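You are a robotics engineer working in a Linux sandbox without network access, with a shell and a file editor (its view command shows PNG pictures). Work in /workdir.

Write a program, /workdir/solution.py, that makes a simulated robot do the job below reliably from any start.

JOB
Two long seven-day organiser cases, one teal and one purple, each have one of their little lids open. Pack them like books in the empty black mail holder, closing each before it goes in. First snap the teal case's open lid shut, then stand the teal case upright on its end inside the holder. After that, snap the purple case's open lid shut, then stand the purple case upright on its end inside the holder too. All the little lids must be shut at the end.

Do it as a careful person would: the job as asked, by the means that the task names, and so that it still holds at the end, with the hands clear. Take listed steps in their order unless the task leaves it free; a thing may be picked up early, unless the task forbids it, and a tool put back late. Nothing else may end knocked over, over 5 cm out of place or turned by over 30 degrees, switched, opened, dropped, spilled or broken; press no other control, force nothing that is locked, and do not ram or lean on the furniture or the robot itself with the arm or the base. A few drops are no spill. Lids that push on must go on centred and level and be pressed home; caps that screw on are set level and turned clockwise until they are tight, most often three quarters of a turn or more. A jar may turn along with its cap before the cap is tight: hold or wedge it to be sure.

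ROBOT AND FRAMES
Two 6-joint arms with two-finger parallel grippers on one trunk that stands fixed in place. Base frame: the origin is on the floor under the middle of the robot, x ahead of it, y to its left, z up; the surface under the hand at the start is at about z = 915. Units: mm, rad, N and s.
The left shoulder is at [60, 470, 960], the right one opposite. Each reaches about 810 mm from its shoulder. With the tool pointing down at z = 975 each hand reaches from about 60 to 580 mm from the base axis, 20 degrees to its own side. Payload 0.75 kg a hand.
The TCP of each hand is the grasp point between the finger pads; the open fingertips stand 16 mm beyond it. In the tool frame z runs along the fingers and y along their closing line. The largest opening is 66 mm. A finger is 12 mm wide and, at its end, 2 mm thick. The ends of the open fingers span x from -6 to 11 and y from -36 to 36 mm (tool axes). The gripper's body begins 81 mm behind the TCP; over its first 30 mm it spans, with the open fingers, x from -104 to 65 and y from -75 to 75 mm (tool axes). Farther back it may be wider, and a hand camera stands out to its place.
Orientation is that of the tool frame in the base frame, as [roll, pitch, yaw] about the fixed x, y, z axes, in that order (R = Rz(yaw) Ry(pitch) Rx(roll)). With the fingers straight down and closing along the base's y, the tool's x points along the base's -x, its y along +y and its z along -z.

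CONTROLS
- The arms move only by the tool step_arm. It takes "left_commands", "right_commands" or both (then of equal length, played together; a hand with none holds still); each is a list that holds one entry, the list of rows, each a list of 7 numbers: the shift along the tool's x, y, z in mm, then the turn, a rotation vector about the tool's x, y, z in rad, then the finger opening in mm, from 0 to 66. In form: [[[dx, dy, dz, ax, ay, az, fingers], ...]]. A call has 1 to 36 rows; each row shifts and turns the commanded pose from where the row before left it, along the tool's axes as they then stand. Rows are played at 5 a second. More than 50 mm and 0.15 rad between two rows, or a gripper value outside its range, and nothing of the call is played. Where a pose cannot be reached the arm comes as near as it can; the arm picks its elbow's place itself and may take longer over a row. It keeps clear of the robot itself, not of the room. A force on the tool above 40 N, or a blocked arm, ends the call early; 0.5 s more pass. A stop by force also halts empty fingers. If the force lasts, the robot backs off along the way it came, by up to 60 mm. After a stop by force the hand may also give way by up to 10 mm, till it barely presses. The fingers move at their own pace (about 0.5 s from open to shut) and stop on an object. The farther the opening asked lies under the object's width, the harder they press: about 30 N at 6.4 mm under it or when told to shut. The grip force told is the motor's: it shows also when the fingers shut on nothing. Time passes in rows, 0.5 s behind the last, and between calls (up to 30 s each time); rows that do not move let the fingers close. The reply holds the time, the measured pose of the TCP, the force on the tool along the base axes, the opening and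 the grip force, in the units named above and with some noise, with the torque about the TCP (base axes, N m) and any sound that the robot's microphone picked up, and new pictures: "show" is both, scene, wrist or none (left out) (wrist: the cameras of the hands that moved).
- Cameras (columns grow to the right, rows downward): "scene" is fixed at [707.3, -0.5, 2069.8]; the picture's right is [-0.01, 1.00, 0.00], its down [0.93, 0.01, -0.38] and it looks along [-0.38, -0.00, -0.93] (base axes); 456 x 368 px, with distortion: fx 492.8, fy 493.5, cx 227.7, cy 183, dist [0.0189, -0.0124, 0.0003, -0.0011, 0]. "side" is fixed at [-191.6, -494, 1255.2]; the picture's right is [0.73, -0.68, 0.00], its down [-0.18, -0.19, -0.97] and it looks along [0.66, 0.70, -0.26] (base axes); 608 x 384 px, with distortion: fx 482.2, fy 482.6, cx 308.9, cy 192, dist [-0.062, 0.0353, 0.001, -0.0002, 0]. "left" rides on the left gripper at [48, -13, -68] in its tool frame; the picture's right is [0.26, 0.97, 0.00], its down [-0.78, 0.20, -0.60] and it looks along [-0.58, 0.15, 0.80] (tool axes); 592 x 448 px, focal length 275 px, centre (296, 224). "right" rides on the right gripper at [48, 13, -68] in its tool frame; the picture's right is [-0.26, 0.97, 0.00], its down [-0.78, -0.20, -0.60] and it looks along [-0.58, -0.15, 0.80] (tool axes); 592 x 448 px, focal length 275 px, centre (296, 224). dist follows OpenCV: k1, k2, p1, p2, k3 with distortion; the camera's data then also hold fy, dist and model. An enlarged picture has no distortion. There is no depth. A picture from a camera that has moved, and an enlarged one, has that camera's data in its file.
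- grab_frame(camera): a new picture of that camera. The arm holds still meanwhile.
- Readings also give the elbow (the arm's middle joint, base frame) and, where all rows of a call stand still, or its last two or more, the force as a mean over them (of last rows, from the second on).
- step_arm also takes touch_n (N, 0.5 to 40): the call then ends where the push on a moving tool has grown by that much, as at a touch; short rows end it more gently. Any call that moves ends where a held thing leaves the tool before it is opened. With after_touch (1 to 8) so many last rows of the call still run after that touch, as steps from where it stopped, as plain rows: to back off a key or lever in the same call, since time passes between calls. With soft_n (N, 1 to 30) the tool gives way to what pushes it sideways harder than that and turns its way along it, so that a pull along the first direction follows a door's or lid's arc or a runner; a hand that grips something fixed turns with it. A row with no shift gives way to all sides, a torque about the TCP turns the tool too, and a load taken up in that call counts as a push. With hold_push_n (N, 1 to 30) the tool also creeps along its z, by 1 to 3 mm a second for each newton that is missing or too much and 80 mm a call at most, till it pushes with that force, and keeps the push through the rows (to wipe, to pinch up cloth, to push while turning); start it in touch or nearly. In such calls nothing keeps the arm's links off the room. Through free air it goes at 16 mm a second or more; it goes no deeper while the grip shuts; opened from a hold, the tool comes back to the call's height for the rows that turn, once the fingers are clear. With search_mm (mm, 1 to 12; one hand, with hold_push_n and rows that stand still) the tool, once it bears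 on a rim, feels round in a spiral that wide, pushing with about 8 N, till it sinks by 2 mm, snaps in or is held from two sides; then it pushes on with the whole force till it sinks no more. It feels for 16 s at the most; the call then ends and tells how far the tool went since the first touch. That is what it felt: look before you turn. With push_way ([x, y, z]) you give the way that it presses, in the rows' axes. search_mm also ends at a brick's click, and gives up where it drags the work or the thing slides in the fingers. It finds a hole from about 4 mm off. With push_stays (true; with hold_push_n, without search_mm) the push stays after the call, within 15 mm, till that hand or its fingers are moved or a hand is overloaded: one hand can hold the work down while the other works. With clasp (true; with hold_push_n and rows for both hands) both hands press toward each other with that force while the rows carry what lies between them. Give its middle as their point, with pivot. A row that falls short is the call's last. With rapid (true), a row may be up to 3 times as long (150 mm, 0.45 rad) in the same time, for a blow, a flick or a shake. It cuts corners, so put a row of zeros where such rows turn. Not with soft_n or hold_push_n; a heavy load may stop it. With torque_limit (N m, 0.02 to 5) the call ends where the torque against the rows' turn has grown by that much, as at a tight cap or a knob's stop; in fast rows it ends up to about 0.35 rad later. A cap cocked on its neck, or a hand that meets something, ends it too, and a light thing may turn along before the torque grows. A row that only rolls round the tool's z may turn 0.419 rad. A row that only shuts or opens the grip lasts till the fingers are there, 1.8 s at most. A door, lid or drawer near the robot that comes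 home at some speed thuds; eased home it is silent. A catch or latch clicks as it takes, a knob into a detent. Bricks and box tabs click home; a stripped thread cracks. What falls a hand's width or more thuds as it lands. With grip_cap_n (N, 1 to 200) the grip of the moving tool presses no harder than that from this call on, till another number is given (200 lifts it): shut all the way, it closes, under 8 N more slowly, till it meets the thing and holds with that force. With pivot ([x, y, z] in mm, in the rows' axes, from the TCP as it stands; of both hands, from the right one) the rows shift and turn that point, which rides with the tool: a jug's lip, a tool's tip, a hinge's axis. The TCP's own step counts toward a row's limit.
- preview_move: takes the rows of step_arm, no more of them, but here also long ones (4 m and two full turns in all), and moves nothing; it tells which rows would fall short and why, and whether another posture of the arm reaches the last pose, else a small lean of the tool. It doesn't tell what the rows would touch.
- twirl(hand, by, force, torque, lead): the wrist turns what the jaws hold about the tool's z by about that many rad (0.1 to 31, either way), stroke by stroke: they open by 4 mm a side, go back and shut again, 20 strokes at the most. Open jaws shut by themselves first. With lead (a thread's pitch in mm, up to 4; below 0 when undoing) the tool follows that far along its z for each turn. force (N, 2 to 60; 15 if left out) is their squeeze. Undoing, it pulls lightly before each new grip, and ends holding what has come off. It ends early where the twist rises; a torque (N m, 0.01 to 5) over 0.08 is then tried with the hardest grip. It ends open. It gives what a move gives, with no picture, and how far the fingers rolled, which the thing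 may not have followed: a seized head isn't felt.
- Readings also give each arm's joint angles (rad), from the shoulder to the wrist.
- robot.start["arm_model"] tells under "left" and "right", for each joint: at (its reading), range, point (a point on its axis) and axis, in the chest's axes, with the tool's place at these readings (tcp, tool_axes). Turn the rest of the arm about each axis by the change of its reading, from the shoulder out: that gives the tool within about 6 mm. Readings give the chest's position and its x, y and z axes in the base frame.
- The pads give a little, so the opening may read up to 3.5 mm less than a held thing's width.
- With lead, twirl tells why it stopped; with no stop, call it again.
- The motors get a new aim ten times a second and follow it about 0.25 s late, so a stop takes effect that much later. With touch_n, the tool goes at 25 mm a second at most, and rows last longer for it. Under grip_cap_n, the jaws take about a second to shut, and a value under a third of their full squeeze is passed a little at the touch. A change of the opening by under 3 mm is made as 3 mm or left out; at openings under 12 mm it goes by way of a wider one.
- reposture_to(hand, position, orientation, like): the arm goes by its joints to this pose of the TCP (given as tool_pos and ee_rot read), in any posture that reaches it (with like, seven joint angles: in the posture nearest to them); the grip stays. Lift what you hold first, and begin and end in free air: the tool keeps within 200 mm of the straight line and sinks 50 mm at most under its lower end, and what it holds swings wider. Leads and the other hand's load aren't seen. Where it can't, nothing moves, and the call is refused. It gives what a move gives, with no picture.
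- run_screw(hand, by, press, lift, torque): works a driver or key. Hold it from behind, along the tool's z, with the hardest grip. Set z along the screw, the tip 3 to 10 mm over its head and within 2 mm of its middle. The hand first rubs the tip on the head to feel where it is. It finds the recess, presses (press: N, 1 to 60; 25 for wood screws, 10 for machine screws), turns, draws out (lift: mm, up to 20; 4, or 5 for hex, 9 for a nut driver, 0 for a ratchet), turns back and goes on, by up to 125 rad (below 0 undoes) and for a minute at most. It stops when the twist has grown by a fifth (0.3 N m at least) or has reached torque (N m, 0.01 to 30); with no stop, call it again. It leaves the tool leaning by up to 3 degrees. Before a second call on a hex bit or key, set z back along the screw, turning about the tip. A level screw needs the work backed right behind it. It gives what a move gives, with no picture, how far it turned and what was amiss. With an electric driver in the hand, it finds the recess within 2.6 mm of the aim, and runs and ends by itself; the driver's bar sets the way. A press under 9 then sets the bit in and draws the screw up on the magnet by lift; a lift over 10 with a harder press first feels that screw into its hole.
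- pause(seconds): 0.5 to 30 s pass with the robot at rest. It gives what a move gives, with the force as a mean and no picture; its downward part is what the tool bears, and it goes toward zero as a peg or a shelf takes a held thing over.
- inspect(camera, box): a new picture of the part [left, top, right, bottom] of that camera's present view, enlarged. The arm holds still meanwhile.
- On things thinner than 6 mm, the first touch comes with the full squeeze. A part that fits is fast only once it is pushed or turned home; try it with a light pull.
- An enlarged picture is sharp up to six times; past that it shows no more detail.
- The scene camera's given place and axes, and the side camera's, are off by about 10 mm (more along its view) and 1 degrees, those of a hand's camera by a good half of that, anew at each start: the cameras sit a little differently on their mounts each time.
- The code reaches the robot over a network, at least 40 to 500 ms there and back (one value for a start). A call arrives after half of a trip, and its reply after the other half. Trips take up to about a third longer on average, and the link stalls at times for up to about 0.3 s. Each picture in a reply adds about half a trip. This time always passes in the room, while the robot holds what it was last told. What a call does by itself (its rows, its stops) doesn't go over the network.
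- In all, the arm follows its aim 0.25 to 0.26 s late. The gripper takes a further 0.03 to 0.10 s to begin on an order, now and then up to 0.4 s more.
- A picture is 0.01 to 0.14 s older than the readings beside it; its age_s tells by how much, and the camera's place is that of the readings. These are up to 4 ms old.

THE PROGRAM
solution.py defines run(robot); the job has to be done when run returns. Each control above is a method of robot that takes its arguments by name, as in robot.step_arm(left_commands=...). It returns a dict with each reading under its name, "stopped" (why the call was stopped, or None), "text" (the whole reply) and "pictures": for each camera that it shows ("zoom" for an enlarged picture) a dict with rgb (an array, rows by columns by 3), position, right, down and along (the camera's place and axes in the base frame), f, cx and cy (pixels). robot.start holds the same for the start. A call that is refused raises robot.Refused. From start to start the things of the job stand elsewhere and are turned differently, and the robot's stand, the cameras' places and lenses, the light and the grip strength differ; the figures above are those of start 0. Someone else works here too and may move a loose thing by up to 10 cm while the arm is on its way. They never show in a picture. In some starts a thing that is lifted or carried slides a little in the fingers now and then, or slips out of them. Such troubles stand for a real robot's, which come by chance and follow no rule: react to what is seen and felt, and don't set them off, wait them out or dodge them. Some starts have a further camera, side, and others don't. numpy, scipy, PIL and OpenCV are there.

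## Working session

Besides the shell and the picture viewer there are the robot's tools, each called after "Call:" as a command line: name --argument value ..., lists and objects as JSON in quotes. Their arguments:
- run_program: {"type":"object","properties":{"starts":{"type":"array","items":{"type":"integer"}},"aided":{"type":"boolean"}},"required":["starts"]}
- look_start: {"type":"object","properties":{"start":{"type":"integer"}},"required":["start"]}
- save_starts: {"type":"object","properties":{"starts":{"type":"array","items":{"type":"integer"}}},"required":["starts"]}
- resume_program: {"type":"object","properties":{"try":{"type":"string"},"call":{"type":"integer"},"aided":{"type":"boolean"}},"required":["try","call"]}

Start 0 reads:
clock: 0.0
left_tool_pos: [284.2, 57.0, 1104.8]
left_ee_rot: [3.131, -0.007, 3.14]
left_ft_force: [1.1, -1.6, 0.2]
left_moment: [0.01, 0.02, 0.04]
left_width: 65.9
left_grip_force: 0.1
left_joint angles: [1.073, 0.483, 0.0, 0.726, 0.002, 1.946, 1.07]
left_elbow: [152.0, 301.0, 1197.9]
right_tool_pos: [313.3, -164.5, 1106.6]
right_ee_rot: [-3.134, -0.005, 3.142]
right_ft_force: [0.1, -0.9, -1.0]
right_moment: [0.03, 0.0, 0.0]
right_width: 65.9
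right_grip_force: 0.2
right_joint angles: [0.878, 0.154, 0.0, 1.22, 0.0, 1.777, 0.876]
right_elbow: [127.1, -390.1, 1246.9]
chest position: [0.0, -0.2, 959.9]
chest axes: [[1.0, 0.0, 0.0], [0.0, 1.0, 0.0], [0.0, 0.0, 1.0]]
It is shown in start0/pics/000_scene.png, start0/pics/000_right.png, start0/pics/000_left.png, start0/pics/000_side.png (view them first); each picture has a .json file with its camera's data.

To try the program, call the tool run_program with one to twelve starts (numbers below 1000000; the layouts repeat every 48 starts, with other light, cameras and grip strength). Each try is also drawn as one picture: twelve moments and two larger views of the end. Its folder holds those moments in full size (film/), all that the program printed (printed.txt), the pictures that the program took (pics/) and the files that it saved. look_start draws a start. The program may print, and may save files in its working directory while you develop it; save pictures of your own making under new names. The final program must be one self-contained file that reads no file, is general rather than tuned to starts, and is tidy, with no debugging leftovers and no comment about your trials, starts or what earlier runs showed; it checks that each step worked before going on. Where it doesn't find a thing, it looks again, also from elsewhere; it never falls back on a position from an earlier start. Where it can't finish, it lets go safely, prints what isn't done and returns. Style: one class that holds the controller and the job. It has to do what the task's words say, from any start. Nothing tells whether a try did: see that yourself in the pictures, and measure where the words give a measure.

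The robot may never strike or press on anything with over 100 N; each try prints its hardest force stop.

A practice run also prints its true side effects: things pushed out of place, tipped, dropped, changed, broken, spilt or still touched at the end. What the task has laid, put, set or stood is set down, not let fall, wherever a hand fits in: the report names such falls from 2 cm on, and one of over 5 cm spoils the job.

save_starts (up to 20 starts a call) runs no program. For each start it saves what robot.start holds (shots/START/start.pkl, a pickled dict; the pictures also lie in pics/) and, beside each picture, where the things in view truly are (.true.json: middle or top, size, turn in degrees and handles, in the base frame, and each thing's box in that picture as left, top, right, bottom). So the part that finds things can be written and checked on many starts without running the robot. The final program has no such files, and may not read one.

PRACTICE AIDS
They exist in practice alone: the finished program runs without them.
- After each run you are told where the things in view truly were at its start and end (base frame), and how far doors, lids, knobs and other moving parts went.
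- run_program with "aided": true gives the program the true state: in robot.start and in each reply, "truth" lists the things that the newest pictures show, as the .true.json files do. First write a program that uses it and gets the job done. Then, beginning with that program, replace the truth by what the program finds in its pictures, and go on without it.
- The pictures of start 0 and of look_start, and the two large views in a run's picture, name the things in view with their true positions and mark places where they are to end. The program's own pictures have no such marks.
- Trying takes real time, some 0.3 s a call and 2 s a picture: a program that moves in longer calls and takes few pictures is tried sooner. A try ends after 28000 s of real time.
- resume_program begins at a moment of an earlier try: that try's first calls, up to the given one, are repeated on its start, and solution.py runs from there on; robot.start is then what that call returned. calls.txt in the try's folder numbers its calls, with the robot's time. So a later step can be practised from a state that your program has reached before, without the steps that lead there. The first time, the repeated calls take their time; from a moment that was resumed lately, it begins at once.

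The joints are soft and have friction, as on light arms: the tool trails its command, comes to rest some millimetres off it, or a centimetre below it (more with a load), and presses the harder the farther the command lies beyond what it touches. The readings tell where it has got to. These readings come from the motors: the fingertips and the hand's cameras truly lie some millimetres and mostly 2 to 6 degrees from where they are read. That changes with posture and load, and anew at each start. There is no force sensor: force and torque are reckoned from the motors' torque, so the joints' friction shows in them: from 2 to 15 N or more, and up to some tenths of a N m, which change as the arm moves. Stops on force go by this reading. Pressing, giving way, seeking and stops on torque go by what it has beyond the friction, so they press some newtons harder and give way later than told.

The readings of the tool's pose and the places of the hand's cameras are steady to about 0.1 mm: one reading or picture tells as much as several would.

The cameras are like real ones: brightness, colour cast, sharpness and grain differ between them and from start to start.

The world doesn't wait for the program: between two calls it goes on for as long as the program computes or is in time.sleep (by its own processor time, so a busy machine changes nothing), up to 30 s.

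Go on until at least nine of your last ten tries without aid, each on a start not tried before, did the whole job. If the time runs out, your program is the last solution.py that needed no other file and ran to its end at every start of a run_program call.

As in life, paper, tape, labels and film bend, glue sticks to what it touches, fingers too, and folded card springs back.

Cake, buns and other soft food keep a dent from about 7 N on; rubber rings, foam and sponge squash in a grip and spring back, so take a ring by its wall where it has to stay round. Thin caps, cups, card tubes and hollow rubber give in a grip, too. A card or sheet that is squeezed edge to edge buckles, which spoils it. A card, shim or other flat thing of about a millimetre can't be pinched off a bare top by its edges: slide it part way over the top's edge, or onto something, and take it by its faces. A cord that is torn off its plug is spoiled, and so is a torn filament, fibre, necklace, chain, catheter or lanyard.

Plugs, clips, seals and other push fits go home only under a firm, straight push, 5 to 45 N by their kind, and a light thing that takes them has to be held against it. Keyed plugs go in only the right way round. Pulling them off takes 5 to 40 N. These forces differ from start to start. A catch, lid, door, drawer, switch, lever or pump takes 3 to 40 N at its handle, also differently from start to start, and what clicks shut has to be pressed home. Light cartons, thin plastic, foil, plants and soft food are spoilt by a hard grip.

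```bash
cd /workdir; ls -laR . | head -50; cat start0/pics/*.json; nproc; python3 -V; python3 -c "import cv2, scipy, numpy; print(cv2.__version__, scipy.__version__, numpy.__version__)"
```

```text
.:
total 16
drwxr-xr-x  4 agent agent 4096 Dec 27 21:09 .
drwxr-xr-x 22 root  root  4096 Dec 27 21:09 ..
drwxr-xr-x  2 agent agent 4096 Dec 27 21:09 pics
drwxr-xr-x  3 agent agent 4096 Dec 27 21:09 start0

./pics:
total 8
drwxr-xr-x 2 agent agent 4096 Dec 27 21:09 .
drwxr-xr-x 4 agent agent 4096 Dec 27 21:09 ..

./start0:
total 12
drwxr-xr-x 3 agent agent 4096 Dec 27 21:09 .
drwxr-xr-x 4 agent agent 4096 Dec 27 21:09 ..
drwxr-xr-x 2 agent agent 4096 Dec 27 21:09 pics

./start0/pics:
total 1424
drwxr-xr-x 2 agent agent   4096 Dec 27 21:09 .
drwxr-xr-x 3 agent agent   4096 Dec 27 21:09 ..
-rw-r--r-- 1 agent agent    194 Jan  1  1970 000_left.json
-rw-r--r-- 1 agent agent 395132 Jan  1  1970 000_left.png
-rw-r--r-- 1 agent agent    198 Jan  1  1970 000_right.json
-rw-r--r-- 1 agent agent 424680 Jan  1  1970 000_right.png
-rw-r--r-- 1 agent agent    270 Jan  1  1970 000_scene.json
-rw-r--r-- 1 agent agent 214600 Jan  1  1970 000_scene.png
-rw-r--r-- 1 agent agent    273 Jan  1  1970 000_side.json
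-rw-r--r-- 1 agent agent 392027 Jan  1  1970 000_side.png
{"position": [236.9, 44.3, 1172.0], "right": [-0.254, 0.9672, 0.0129], "down": [0.7812, 0.1973, 0.5922], "along": [0.5702, 0.1605, -0.8057], "f": 274.8, "cx": 296.0, "cy": 224.0, "age_s": 0.048}{"position": [265.3, -151.5, 1173.6], "right": [0.2546, 0.967, -0.0079], "down": [0.7796, -0.2004, 0.5935], "along": [0.5722, -0.1573, -0.8048], "f": 274.8, "cx": 296.0, "cy": 224.0, "age_s": 0.023}{"position": [707.3, -0.5, 2069.8], "right": [-0.006, 1.0, 0.0], "down": [0.9258, 0.0056, -0.3781], "along": [-0.3781, -0.0023, -0.9258], "f": 492.8, "cx": 227.7, "cy": 183.0, "fy": 493.5, "dist": [0.0189, -0.0124, 0.0003, -0.0011, 0], "model": "radial", "age_s": 0.047}{"position": [-191.6, -494.0, 1255.2], "right": [0.729, -0.6845, 0.0], "down": [-0.1759, -0.1874, -0.9664], "along": [0.6615, 0.7045, -0.257], "f": 482.2, "cx": 308.9, "cy": 192.0, "fy": 482.6, "dist": [-0.062, 0.0353, 0.001, -0.0002, 0], "model": "radial", "age_s": 0.037}2
Python 3.13.15
4.12.0 1.16.1 2.3.5
```

View /workdir/start0/pics/000_scene.png

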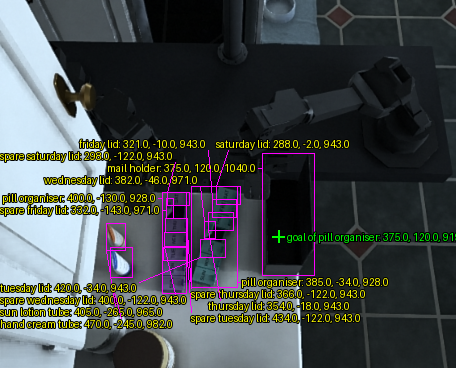

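View /workdir/start0/pics/000_right.png

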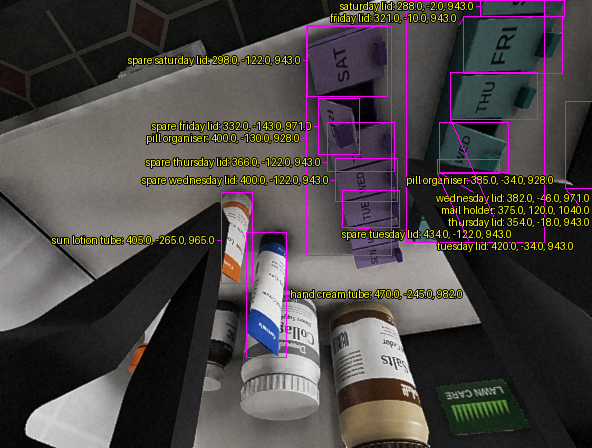

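View /workdir/start0/pics/000_left.png

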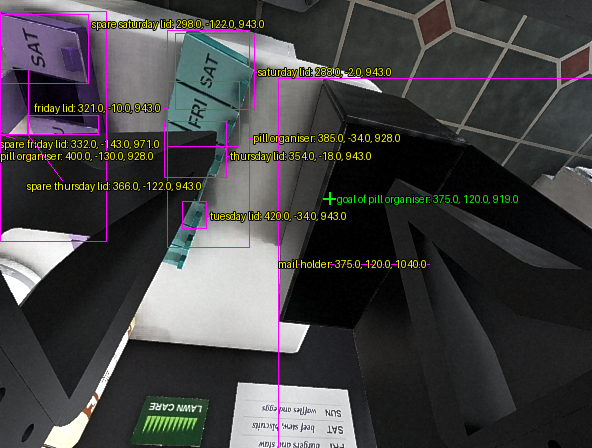

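View /workdir/start0/pics/000_side.png

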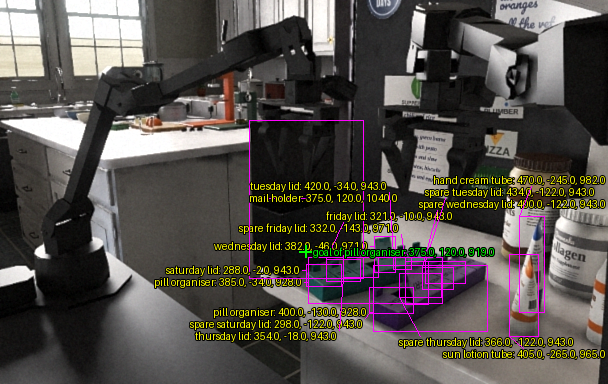

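Call:
save_starts --starts '[0,1,2,3,4,5,6,7,8,9,10,11,12,13,14,15,16,17,18,19]'

```text
shots/0: start.pkl, pics/000_scene.true.json, pics/000_right.true.json, pics/000_left.true.json, pics/000_side.true.json
shots/1: start.pkl, pics/000_scene.true.json, pics/000_right.true.json, pics/000_left.true.json, pics/000_side.true.json
shots/2: start.pkl, pics/000_scene.true.json, pics/000_right.true.json, pics/000_left.true.json, pics/000_side.true.json
shots/3: start.pkl, pics/000_scene.true.json, pics/000_right.true.json, pics/000_left.true.json, pics/000_side.true.json
shots/4: start.pkl, pics/000_scene.true.json, pics/000_right.true.json, pics/000_left.true.json, pics/000_side.true.json
shots/5: start.pkl, pics/000_scene.true.json, pics/000_right.true.json, pics/000_left.true.json, pics/000_side.true.json
start 6: the simulator could not run this start; take another
shots/7: start.pkl, pics/000_scene.true.json, pics/000_right.true.json, pics/000_left.true.json, pics/000_side.true.json
shots/8: start.pkl, pics/000_scene.true.json, pics/000_right.true.json, pics/000_left.true.json, pics/000_side.true.json
shots/9: start.pkl, pics/000_scene.true.json, pics/000_right.true.json, pics/000_left.true.json, pics/000_side.true.json
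shots/10: start.pkl, pics/000_scene.true.json, pics/000_right.true.json, pics/000_left.true.json, pics/000_side.true.json
shots/11: start.pkl, pics/000_scene.true.json, pics/000_right.true.json, pics/000_left.true.json, pics/000_side.true.json
shots/12: start.pkl, pics/000_scene.true.json, pics/000_right.true.json, pics/000_left.true.json, pics/000_side.true.json
shots/13: start.pkl, pics/000_scene.true.json, pics/000_right.true.json, pics/000_left.true.json, pics/000_side.true.json
shots/14: start.pkl, pics/000_scene.true.json, pics/000_right.true.json, pics/000_left.true.json, pics/000_side.true.json
shots/15: start.pkl, pics/000_scene.true.json, pics/000_right.true.json, pics/000_left.true.json, pics/000_side.true.json
shots/16: start.pkl, pics/000_scene.true.json, pics/000_right.true.json, pics/000_left.true.json, pics/000_side.true.json
shots/17: start.pkl, pics/000_scene.true.json, pics/000_right.true.json, pics/000_left.true.json, pics/000_side.true.json
shots/18: start.pkl, pics/000_scene.true.json, pics/000_right.true.json, pics/000_left.true.json, pics/000_side.true.json
shots/19: start.pkl, pics/000_scene.true.json, pics/000_right.true.json, pics/000_left.true.json, pics/000_side.true.json
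```

Call:
save_starts --starts '[20,21,22,23,24,25,26,27,28,29,30,31,32,33,34,35,36,37,38,39]'

```text
shots/20: start.pkl, pics/000_scene.true.json, pics/000_right.true.json, pics/000_left.true.json, pics/000_side.true.json
shots/21: start.pkl, pics/000_scene.true.json, pics/000_right.true.json, pics/000_left.true.json, pics/000_side.true.json
shots/22: start.pkl, pics/000_scene.true.json, pics/000_right.true.json, pics/000_left.true.json, pics/000_side.true.json
shots/23: start.pkl, pics/000_scene.true.json, pics/000_right.true.json, pics/000_left.true.json, pics/000_side.true.json
shots/24: start.pkl, pics/000_scene.true.json, pics/000_right.true.json, pics/000_left.true.json, pics/000_side.true.json
shots/25: start.pkl, pics/000_scene.true.json, pics/000_right.true.json, pics/000_left.true.json, pics/000_side.true.json
shots/26: start.pkl, pics/000_scene.true.json, pics/000_right.true.json, pics/000_left.true.json, pics/000_side.true.json
shots/27: start.pkl, pics/000_scene.true.json, pics/000_right.true.json, pics/000_left.true.json, pics/000_side.true.json
shots/28: start.pkl, pics/000_scene.true.json, pics/000_right.true.json, pics/000_left.true.json, pics/000_side.true.json
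shots/29: start.pkl, pics/000_scene.true.json, pics/000_right.true.json, pics/000_left.true.json, pics/000_side.true.json
start 30: the simulator could not run this start; take another
start 31: the simulator could not run this start; take another
shots/32: start.pkl, pics/000_scene.true.json, pics/000_right.true.json, pics/000_left.true.json, pics/000_side.true.json
shots/33: start.pkl, pics/000_scene.true.json, pics/000_right.true.json, pics/000_left.true.json, pics/000_side.true.json
shots/34: start.pkl, pics/000_scene.true.json, pics/000_right.true.json, pics/000_left.true.json, pics/000_side.true.json
shots/35: start.pkl, pics/000_scene.true.json, pics/000_right.true.json, pics/000_left.true.json, pics/000_side.true.json
shots/36: start.pkl, pics/000_scene.true.json, pics/000_right.true.json, pics/000_left.true.json, pics/000_side.true.json
start 37: the simulator could not run this start; take another
shots/38: start.pkl, pics/000_scene.true.json, pics/000_right.true.json, pics/000_left.true.json, pics/000_side.true.json
shots/39: start.pkl, pics/000_scene.true.json, pics/000_right.true.json, pics/000_left.true.json, pics/000_side.true.json
```

```bash
cd /workdir; ls shots/0 shots/0/pics; cat shots/0/pics/000_scene.true.json; echo; python3 -c "
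import pickle
d=pickle.load(open('shots/0/start.pkl','rb'))
for k,v in d.items():
    if k=='pictures':
        for c,p in v.items(): print(c,{a:(b if a!='rgb' else b.shape) for a,b in p.items()})
    else: print(k,repr(v))
"
```

```text
shots/0:
pics
start.pkl

shots/0/pics:
000_left.json
000_left.png
000_left.true.json
000_right.json
000_right.png
000_right.true.json
000_scene.json
000_scene.png
000_scene.true.json
000_side.json
000_side.png
000_side.true.json
{"time_s": 0.0, "things": [{"name": "wednesday lid", "centre": [382.0, -46.0, 971.0], "handles": [[382.0, -45.0, 991.0]], "moves": "turns", "axis": [0.97, -0.24, 0.0], "pivot": [380.0, -55.0, 942.0], "now": 70.0, "shut_open": [0.0, 110.0], "box": [204, 221, 215, 238]}, {"name": "pill organiser", "centre": [385.0, -34.0, 928.0], "size": [238.0, 44.0, 26.0], "yaw": 166.0, "tilt": 0, "foot_top_z": [915.0, 941.0], "box": [191, 186, 237, 287]}, {"name": "mail holder", "top": [375.0, 120.0, 919.0], "size": [180.0, 60.0], "yaw": 0.0}, {"name": "spare friday lid", "centre": [332.0, -143.0, 971.0], "handles": [[332.0, -142.0, 991.0]], "moves": "turns", "axis": [1.0, 0.0, 0.0], "pivot": [332.0, -152.0, 942.0], "now": 70.0, "shut_open": [0.0, 110.0], "box": [166, 198, 173, 218]}, {"name": "pill organiser", "centre": [400.0, -130.0, 928.0], "size": [238.0, 44.0, 26.0], "yaw": -180.0, "tilt": 0, "foot_top_z": [915.0, 941.0], "box": [162, 192, 186, 293]}, {"name": "mail holder", "centre": [375.0, 120.0, 1040.0], "size": [200.0, 80.0, 250.0], "yaw": 0.0, "tilt": 0, "foot_top_z": [915.0, 1165.0], "box": [262, 153, 314, 275]}, {"name": "spare saturday lid", "centre": [298.0, -122.0, 943.0], "handles": [[298.0, -103.0, 949.0]], "moves": "turns", "axis": [1.0, 0.0, 0.0], "pivot": [298.0, -152.0, 942.0], "now": -0.0, "shut_open": [0.0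, 110.0], "box": [167, 192, 189, 205]}, {"name": "saturday lid", "centre": [288.0, -2.0, 943.0], "handles": [[292.0, 17.0, 949.0]], "moves": "turns", "axis": [0.97, -0.24, 0.0], "pivot": [281.0, -31.0, 942.0], "now": -0.0, "shut_open": [0.0, 110.0], "box": [216, 186, 240, 204]}, {"name": "spare thursday lid", "centre": [366.0, -122.0, 943.0], "handles": [[366.0, -103.0, 949.0]], "moves": "turns", "axis": [1.0, 0.0, 0.0], "pivot": [366.0, -152.0, 942.0], "now": -0.0, "shut_open": [0.0, 110.0], "box": [165, 218, 187, 232]}, {"name": "friday lid", "centre": [321.0, -10.0, 943.0], "handles": [[325.0, 9.0, 949.0]], "moves": "turns", "axis": [0.97, -0.24, 0.0], "pivot": [314.0, -39.0, 942.0], "now": -0.0, "shut_open": [0.0, 110.0], "box": [212, 199, 236, 217]}, {"name": "thursday lid", "centre": [354.0, -18.0, 943.0], "handles": [[358.0, 0.0, 949.0]], "moves": "turns", "axis": [0.97, -0.24, 0.0], "pivot": [347.0, -47.0, 942.0], "now": -0.0, "shut_open": [0.0, 110.0], "box": [208, 212, 233, 230]}, {"name": "spare wednesday lid", "centre": [400.0, -122.0, 943.0], "handles": [[400.0, -103.0, 949.0]], "moves": "turns", "axis": [1.0, 0.0, 0.0], "pivot": [400.0, -152.0, 942.0], "now": -0.0, "shut_open": [0.0, 110.0], "box": [164, 232, 187, 246]}, {"name": "sun lotion tube", "centre": [405.0, -265.0, 965.0], "size": [48.0, 34.0, 100.0], "yaw": -155.0, "tilt": 0, "foot_top_z": [915.0, 1015.0], "box": [106, 223, 125, 250]}, {"name": "spare tuesday lid", "centre": [434.0, -122.0, 943.0], "handles": [[434.0, -103.0, 949.0]], "moves": "turns", "axis": [1.0, 0.0, 0.0], "pivot": [434.0, -152.0, 942.0], "now": -0.0, "shut_open": [0.0, 110.0], "box": [163, 247, 187, 260]}, {"name": "hand cream tube", "centre": [470.0, -245.0, 982.0], "size": [48.0, 34.0, 135.0], "yaw": -165.0, "tilt": 0, "foot_top_z":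 [915.0, 1050.0], "box": [110, 247, 132, 277]}, {"name": "tuesday lid", "centre": [420.0, -34.0, 943.0], "handles": [[424.0, -16.0, 949.0]], "moves": "turns", "axis": [0.97, -0.24, 0.0], "pivot": [413.0, -64.0, 942.0], "now": -0.0, "shut_open": [0.0, 110.0], "box": [200, 239, 225, 257]}]}
stopped None
text 'clock: 0.0\nleft_tool_pos: [284.2, 57.0, 1104.8]\nleft_ee_rot: [3.131, -0.007, 3.14]\nleft_ft_force: [1.1, -1.6, 0.2]\nleft_moment: [0.01, 0.02, 0.04]\nleft_width: 65.9\nleft_grip_force: 0.1\nleft_joint angles: [1.073, 0.483, 0.0, 0.726, 0.002, 1.946, 1.07]\nleft_elbow: [152.0, 301.0, 1197.9]\nright_tool_pos: [313.3, -164.5, 1106.6]\nright_ee_rot: [-3.134, -0.005, 3.142]\nright_ft_force: [0.1, -0.9, -1.0]\nright_moment: [0.03, 0.0, 0.0]\nright_width: 65.9\nright_grip_force: 0.2\nright_joint angles: [0.878, 0.154, 0.0, 1.22, 0.0, 1.777, 0.876]\nright_elbow: [127.1, -390.1, 1246.9]\nchest position: [0.0, -0.2, 959.9]\nchest axes: [[1.0, 0.0, 0.0], [0.0, 1.0, 0.0], [0.0, 0.0, 1.0]]'
clock 0.0
left_tool_pos [284.2, 57.0, 1104.8]
left_ee_rot [3.131, -0.007, 3.14]
left_ft_force [1.1, -1.6, 0.2]
left_moment [0.01, 0.02, 0.04]
left_width 65.9
left_grip_force 0.1
left_joint angles [1.073, 0.483, 0.0, 0.726, 0.002, 1.946, 1.07]
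left_elbow [152.0, 301.0, 1197.9]
right_tool_pos [313.3, -164.5, 1106.6]
right_ee_rot [-3.134, -0.005, 3.142]
right_ft_force [0.1, -0.9, -1.0]
right_moment [0.03, 0.0, 0.0]
right_width 65.9
right_grip_force 0.2
right_joint angles [0.878, 0.154, 0.0, 1.22, 0.0, 1.777, 0.876]
right_elbow [127.1, -390.1, 1246.9]
chest position [0.0, -0.2, 959.9]
chest axes [[1.0, 0.0, 0.0], [0.0, 1.0, 0.0], [0.0, 0.0, 1.0]]
scene {'position': array([ 7.0730e+02, -5.0000e-01,  2.0698e+03]), 'right': array([-0.006,  1.   ,  0.   ]), 'down': array([ 0.9258,  0.0056, -0.3781]), 'along': array([-0.3781, -0.0023, -0.9258]), 'f': 492.8, 'cx': 227.7, 'cy': 183.0, 'fy': 493.5, 'dist': array([ 0.0189, -0.0124,  0.0003, -0.0011,  0.    ]), 'model': 'radial', 'age_s': 0.047, 'rgb': (368, 456, 3)}
right {'position': array([ 265.3, -151.5, 1173.6]), 'right': array([ 0.2546,  0.967 , -0.0079]), 'down': array([ 0.7796, -0.2004,  0.5935]), 'along': array([ 0.5722, -0.1573, -0.8048]), 'f': 274.8, 'cx': 296.0, 'cy': 224.0, 'age_s': 0.023, 'rgb': (448, 592, 3)}
left {'position': array([ 236.9,   44.3, 1172. ]), 'right': array([-0.254 ,  0.9672,  0.0129]), 'down': array([0.7812, 0.1973, 0.5922]), 'along': array([ 0.5702,  0.1605, -0.8057]), 'f': 274.8, 'cx': 296.0, 'cy': 224.0, 'age_s': 0.048, 'rgb': (448, 592, 3)}
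side {'position': array([-191.6, -494. , 1255.2]), 'right': array([ 0.729 , -0.6845,  0.    ]), 'down': array([-0.1759, -0.1874, -0.9664]), 'along': array([ 0.6615,  0.7045, -0.257 ]), 'f': 482.2, 'cx': 308.9, 'cy': 192.0, 'fy': 482.6, 'dist': array([-0.062 ,  0.0353,  0.001 , -0.0002,  0.    ]), 'model': 'radial', 'age_s': 0.037, 'rgb': (384, 608, 3)}
arm_model {'left': {'at': [1.07268, 0.48276, 0.0, 0.72536, 0.00262, 1.94657, 1.07024], 'range': [[-3.05433, 3.05433], [-1.81514, 1.22173], [0.0, 0.0], [0.03491, 3.10669], [-3.05433, 3.05433], [-1.8326, 2.19911], [-3.05433, 3.05433]], 'point': [[60.0, 470.0, -48.1], [60.0, 470.0, 0.0], [60.0, 470.0, 0.0], [151.7, 301.3, 238.1], [241.1, 137.0, 309.0], [285.8, 54.9, 344.5], [284.9, 56.0, 239.8]], 'axis': [[0.0, 0.0, -1.0], [0.8785, 0.4778, 0.0], [0.0, 0.0, 0.0], [0.8785, 0.4778, 0.0], [-0.4467, 0.8213, -0.3548], [0.8789, 0.477, -0.0024], [0.0084, -0.0104, 0.9999]], 'slides': [False, False, False, False, False, False, False], 'tcp': [284.2, 57.0, 144.8], 'tool_axes': [[-1.0, 0.0025, 0.0076], [0.0025, 0.9999, 0.0104], [-0.0076, 0.0104, -0.9999]]}, 'right': {'at': [0.87808, 0.15289, 0.0, 1.22068, -0.00017, 1.77744, 0.87668], 'range': [[-3.05433, 3.05433], [-1.81514, 1.22173], [0.0, 0.0], [0.03491, 3.10669], [-3.05433, 3.05433], [-1.8326, 2.19911], [-3.05433, 3.05433]], 'point': [[60.0, -470.0, -48.0], [60.0, -470.0, 0.0], [60.0, -470.0, 0.0], [126.8, -389.5, 287.4], [252.0, -238.6, 326.6], [314.6, -163.1, 346.2], [314.0, -163.9, 241.5]], 'axis': [[0.0, 0.0, 1.0], [-0.7696, 0.6386, 0.0], [0.0, 0.0, 0.0], [-0.7696, 0.6386, 0.0], [0.6262, 0.7546, 0.1959], [-0.7695, 0.6386, -0.0001], [-0.006, -0.0074, -1.0]], 'slides': [False, False, False, False, False, False, False], 'tcp': [313.5, -164.6, 146.5], 'tool_axes': [[-1.0, -0.0007, 0.0052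], [-0.0007, 1.0, -0.0074], [-0.0052, -0.0074, -1.0]]}}
```

Call:
save_starts --starts '[40,41,42,43,44,45,46,47,54,78,79,85]'

```text
shots/40: start.pkl, pics/000_scene.true.json, pics/000_right.true.json, pics/000_left.true.json, pics/000_side.true.json
shots/41: start.pkl, pics/000_scene.true.json, pics/000_right.true.json, pics/000_left.true.json, pics/000_side.true.json
start 42: the simulator could not run this start; take another
shots/43: start.pkl, pics/000_scene.true.json, pics/000_right.true.json, pics/000_left.true.json, pics/000_side.true.json
shots/44: start.pkl, pics/000_scene.true.json, pics/000_right.true.json, pics/000_left.true.json, pics/000_side.true.json
shots/45: start.pkl, pics/000_scene.true.json, pics/000_right.true.json, pics/000_left.true.json, pics/000_side.true.json
start 46: the simulator could not run this start; take another
shots/47: start.pkl, pics/000_scene.true.json, pics/000_right.true.json, pics/000_left.true.json, pics/000_side.true.json
shots/54: start.pkl, pics/000_scene.true.json, pics/000_right.true.json, pics/000_left.true.json, pics/000_side.true.json
shots/78: start.pkl, pics/000_scene.true.json, pics/000_right.true.json, pics/000_left.true.json, pics/000_side.true.json
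shots/79: start.pkl, pics/000_scene.true.json, pics/000_right.true.json, pics/000_left.true.json, pics/000_side.true.json
shots/85: start.pkl, pics/000_scene.true.json, pics/000_right.true.json, pics/000_left.true.json, pics/000_side.true.json
```

```bash
cd /workdir; mkdir -p dev; cat > dev/summ.py <<'E'
import json,glob,pickle,os
import numpy as np
for s in sorted(int(x) for x in os.listdir('shots')):
    if not os.path.exists(f'shots/{s}/start.pkl'): continue
    d=pickle.load(open(f'shots/{s}/start.pkl','rb'))
    T={}
    for f in glob.glob(f'shots/{s}/pics/*.true.json'):
        for t in json.load(open(f))['things']:
            T[(t['name'],tuple(t.get('centre',t.get('top'))))]=t
    out=[]
    for (n,c),t in T.items():
        if n=='pill organiser' or (n=='mail holder' and 'centre' in t): out.append(f"{n[:4]} {[int(v) for v in c]} y{t['yaw']:.0f} s{[int(v) for v in t['size']]}")
    for (n,c),t in T.items():
        if 'lid' in n and abs(t.get('now',0))>3: out.append(f"{n[:-4]} {t['now']:.0f}")
    print(s, list(d['pictures']).count('side'), ' | '.join(sorted(out)))
E
python3 dev/summ.py
```

```text
0 1 mail [375, 120, 1040] y0 s[200, 80, 250] | pill [385, -34, 928] y166 s[238, 44, 26] | pill [400, -130, 928] y-180 s[238, 44, 26] | spare friday 70 | wednesday 70
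1 1 mail [392, 138, 1040] y45 s[200, 80, 250] | pill [508, 95, 928] y-151 s[238, 44, 26] | pill [555, -46, 928] y67 s[238, 44, 26] | spare friday 70 | wednesday 70
2 1 mail [251, 279, 1040] y45 s[200, 80, 250] | pill [440, 215, 928] y-134 s[238, 44, 26] | pill [445, 120, 928] y-135 s[238, 44, 26] | spare friday 70 | wednesday 70
3 1 mail [375, 15, 1040] y2 s[200, 80, 250] | pill [376, -225, 928] y-170 s[238, 44, 26] | pill [523, -74, 928] y175 s[238, 44, 26] | spare friday 70 | wednesday 70
4 1 mail [425, 170, 1040] y0 s[200, 80, 250] | pill [402, 31, 928] y24 s[238, 44, 26] | pill [450, -80, 928] y180 s[238, 44, 26] | spare friday 70 | wednesday 70
5 1 mail [286, 244, 1040] y45 s[200, 80, 250] | pill [421, 168, 928] y-118 s[238, 44, 26] | pill [517, 111, 928] y-126 s[238, 44, 26] | spare friday 70 | wednesday 70
7 1 mail [475, 120, 1040] y0 s[200, 80, 250] | pill [501, -118, 928] y-1 s[238, 44, 26] | pill [514, -34, 928] y8 s[238, 44, 26] | spare friday 70 | wednesday 70
8 1 mail [216, 244, 1040] y45 s[200, 80, 250] | pill [304, 178, 928] y-138 s[238, 44, 26] | pill [380, 67, 928] y-158 s[238, 44, 26] | spare friday 70 | wednesday 70
9 1 pill [378, -166, 928] y-5 s[238, 44, 26] | pill [455, -62, 928] y163 s[238, 44, 26] | spare friday 70 | wednesday 70
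10 1 mail [251, 209, 1040] y45 s[200, 80, 250] | pill [342, 148, 928] y31 s[238, 44, 26] | pill [414, 48, 928] y44 s[238, 44, 26] | spare friday 70 | wednesday 70
11 1 mail [216, 244, 1040] y45 s[200, 80, 250] | pill [395, 69, 928] y40 s[238, 44, 26] | pill [400, 274, 928] y39 s[238, 44, 26] | spare friday 70 | wednesday 70
12 1 mail [216, 244, 1040] y45 s[200, 80, 250] | pill [359, 226, 928] y35 s[238, 44, 26] | pill [414, 120, 928] y52 s[238, 44, 26] | spare friday 70 | wednesday 70
13 1 mail [375, 120, 1040] y0 s[200, 80, 250] | pill [400, -20, 928] y-180 s[238, 44, 26] | pill [463, -122, 928] y162 s[238, 44, 26] | spare friday 70 | wednesday 70
14 1 pill [366, -224, 928] y169 s[238, 44, 26] | pill [475, -108, 928] y15 s[238, 44, 26] | spare friday 70 | wednesday 70
15 1 mail [325, 70, 1040] y0 s[200, 80, 250] | pill [320, -172, 928] y164 s[238, 44, 26] | pill [358, -48, 928] y-3 s[238, 44, 26] | spare friday 70 | wednesday 70
16 1 mail [216, 315, 1040] y45 s[200, 80, 250] | pill [312, 216, 928] y-156 s[238, 44, 26] | pill [410, 156, 928] y-135 s[238, 44, 26] | spare friday 70 | wednesday 70
17 1 mail [286, 315, 1040] y45 s[200, 80, 250] | pill [371, 216, 928] y24 s[238, 44, 26] | pill [465, 132, 928] y51 s[238, 44, 26] | spare friday 70 | wednesday 70
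18 1 pill [381, -156, 928] y7 s[238, 44, 26] | pill [381, -273, 928] y178 s[238, 44, 26] | spare friday 70 | wednesday 70
19 1 mail [216, 244, 1040] y45 s[200, 80, 250] | pill [332, 201, 928] y51 s[238, 44, 26] | pill [390, 84, 928] y26 s[238, 44, 26] | spare friday 70 | wednesday 70
20 1 pill [392, -104, 928] y-11 s[238, 44, 26] | pill [409, -220, 928] y171 s[238, 44, 26] | spare friday 70 | wednesday 70
21 1 mail [375, 20, 1040] y0 s[200, 80, 250] | pill [374, -198, 928] y179 s[238, 44, 26] | pill [464, -115, 928] y-6 s[238, 44, 26] | spare friday 70 | wednesday 70
22 1 pill [373, -134, 928] y-7 s[238, 44, 26] | pill [435, -213, 928] y2 s[238, 44, 26] | spare friday 70 | wednesday 70
23 1 mail [286, 244, 1040] y45 s[200, 80, 250] | pill [402, 216, 928] y33 s[238, 44, 26] | pill [426, 88, 928] y-124 s[238, 44, 26] | spare friday 70 | wednesday 70
24 1 mail [322, 138, 1040] y45 s[200, 80, 250] | pill [485, -34, 928] y-143 s[238, 44, 26] | pill [528, 165, 928] y-154 s[238, 44, 26] | spare friday 70 | wednesday 70
25 1 pill [439, -213, 928] y-14 s[238, 44, 26] | pill [518, -96, 928] y10 s[238, 44, 26] | spare friday 70 | wednesday 70
26 1 mail [286, 315, 1040] y45 s[200, 80, 250] | pill [403, 233, 928] y-135 s[238, 44, 26] | pill [452, 127, 928] y59 s[238, 44, 26] | spare friday 70 | wednesday 70
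27 1 mail [375, 20, 1040] y0 s[200, 80, 250] | pill [468, -212, 928] y-148 s[238, 44, 26] | pill [511, -77, 928] y172 s[238, 44, 26] | spare friday 70 | wednesday 70
28 1 mail [216, 244, 1040] y45 s[200, 80, 250] | pill [375, 189, 928] y-137 s[238, 44, 26] | pill [410, 85, 928] y-135 s[238, 44, 26] | spare friday 70 | wednesday 70
29 1 pill [314, -210, 928] y-4 s[238, 44, 26] | pill [350, -280, 928] y-180 s[238, 44, 26] | spare friday 70 | wednesday 70
32 1 pill [370, -165, 928] y-179 s[238, 44, 26] | pill [400, -230, 928] y180 s[238, 44, 26] | spare friday 70 | wednesday 70
33 1 mail [286, 244, 1040] y45 s[200, 80, 250] | pill [357, 190, 928] y40 s[238, 44, 26] | pill [482, 74, 928] y63 s[238, 44, 26] | spare friday 70 | wednesday 70
34 1 mail [475, 120, 1040] y0 s[200, 80, 250] | pill [473, -45, 928] y176 s[238, 44, 26] | pill [500, -130, 928] y-180 s[238, 44, 26] | spare friday 70 | wednesday 70
35 1 pill [339, -242, 928] y88 s[238, 44, 26] | pill [506, -268, 928] y-165 s[238, 44, 26] | spare friday 70 | wednesday 70
36 1 pill [322, -158, 928] y-171 s[238, 44, 26] | pill [358, -275, 928] y-7 s[238, 44, 26] | spare friday 70 | wednesday 70
38 1 pill [397, -215, 928] y-19 s[238, 44, 26] | pill [435, -97, 928] y5 s[238, 44, 26] | spare friday 70 | wednesday 70
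39 1 mail [322, 67, 1040] y45 s[200, 80, 250] | pill [497, 53, 928] y-112 s[238, 44, 26] | pill [516, -92, 928] y-135 s[238, 44, 26] | spare friday 70 | wednesday 70
40 1 mail [216, 315, 1040] y45 s[200, 80, 250] | pill [315, 266, 928] y55 s[238, 44, 26] | pill [443, 218, 928] y-144 s[238, 44, 26] | spare friday 70 | wednesday 70
41 1 pill [332, -285, 928] y-2 s[238, 44, 26] | pill [357, -155, 928] y-170 s[238, 44, 26] | spare friday 70 | wednesday 70
43 1 mail [475, 20, 1040] y0 s[200, 80, 250] | pill [485, -102, 928] y-170 s[238, 44, 26] | pill [548, -195, 928] y180 s[238, 44, 26] | spare friday 70 | wednesday 70
44 1 pill [325, -84, 928] y-177 s[238, 44, 26] | pill [380, -189, 928] y-12 s[238, 44, 26] | spare friday 70 | wednesday 70
45 1 mail [216, 244, 1040] y45 s[200, 80, 250] | pill [347, 142, 928] y-136 s[238, 44, 26] | pill [410, 85, 928] y-135 s[238, 44, 26] | spare friday 70 | wednesday 70
47 1 pill [373, -142, 928] y-179 s[238, 44, 26] | pill [375, -279, 928] y167 s[238, 44, 26] | spare friday 70 | wednesday 70
54 1 pill [434, -239, 928] y169 s[238, 44, 26] | pill [495, -127, 928] y-17 s[238, 44, 26] | spare friday 70 | wednesday 70
78 1 mail [375, 120, 1040] y0 s[200, 80, 250] | pill [366, -28, 928] y-174 s[238, 44, 26] | pill [400, -130, 928] y180 s[238, 44, 26] | spare friday 70 | wednesday 70
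79 1 pill [309, -263, 928] y-15 s[238, 44, 26] | pill [450, -125, 928] y170 s[238, 44, 26] | spare friday 70 | wednesday 70
85 1 pill [400, -130, 928] y-180 s[238, 44, 26] | pill [404, 32, 928] y2 s[238, 44, 26] | spare friday 70 | wednesday 70
```

```bash
cd /workdir; cat > dev/mont.py <<'E'
import sys,cv2,numpy as np
def mont(files,cols,out,scale=1.0,labels=None,gamma=1.0):
    ims=[]
    for i,f in enumerate(files):
        im=cv2.imread(f) if isinstance(f,str) else f
        if im is None: im=np.zeros((10,10,3),np.uint8)
        if gamma!=1: im=(255*(im/255.)**gamma).astype(np.uint8)
        im=cv2.resize(im,None,fx=scale,fy=scale,interpolation=cv2.INTER_CUBIC if scale>1 else cv2.INTER_AREA)
        if labels: cv2.putText(im,str(labels[i]),(4,16),0,0.55,(0,255,255),2)
        ims.append(im)
    h=max(i.shape[0] for i in ims); w=max(i.shape[1] for i in ims)
    rows=(len(ims)+cols-1)//cols
    M=np.zeros((rows*h,cols*w,3),np.uint8)
    for k,im in enumerate(ims):
        M[k//cols*h:k//cols*h+im.shape[0],k%cols*w:k%cols*w+im.shape[1]]=im
    cv2.imwrite(out,M)
E
python3 -c "
import sys; sys.path.insert(0,'dev')
from mont import *
S=[0,1,2,3,4,5,7,8,9,10,11,12]
mont([f'shots/{s}/pics/000_scene.png' for s in S],4,'dev/m1.png',1,S)
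S=[14,18,20,22,25,29,32,35,39,43,44,47]
mont([f'shots/{s}/pics/000_scene.png' for s in S],4,'dev/m2.png',1,S)
mont([f'shots/0/pics/000_{c}.png' for c in ['scene','side','left','right']],2,'dev/m3.png',1.5,gamma=0.7)
"
```

```text
(no output)
```

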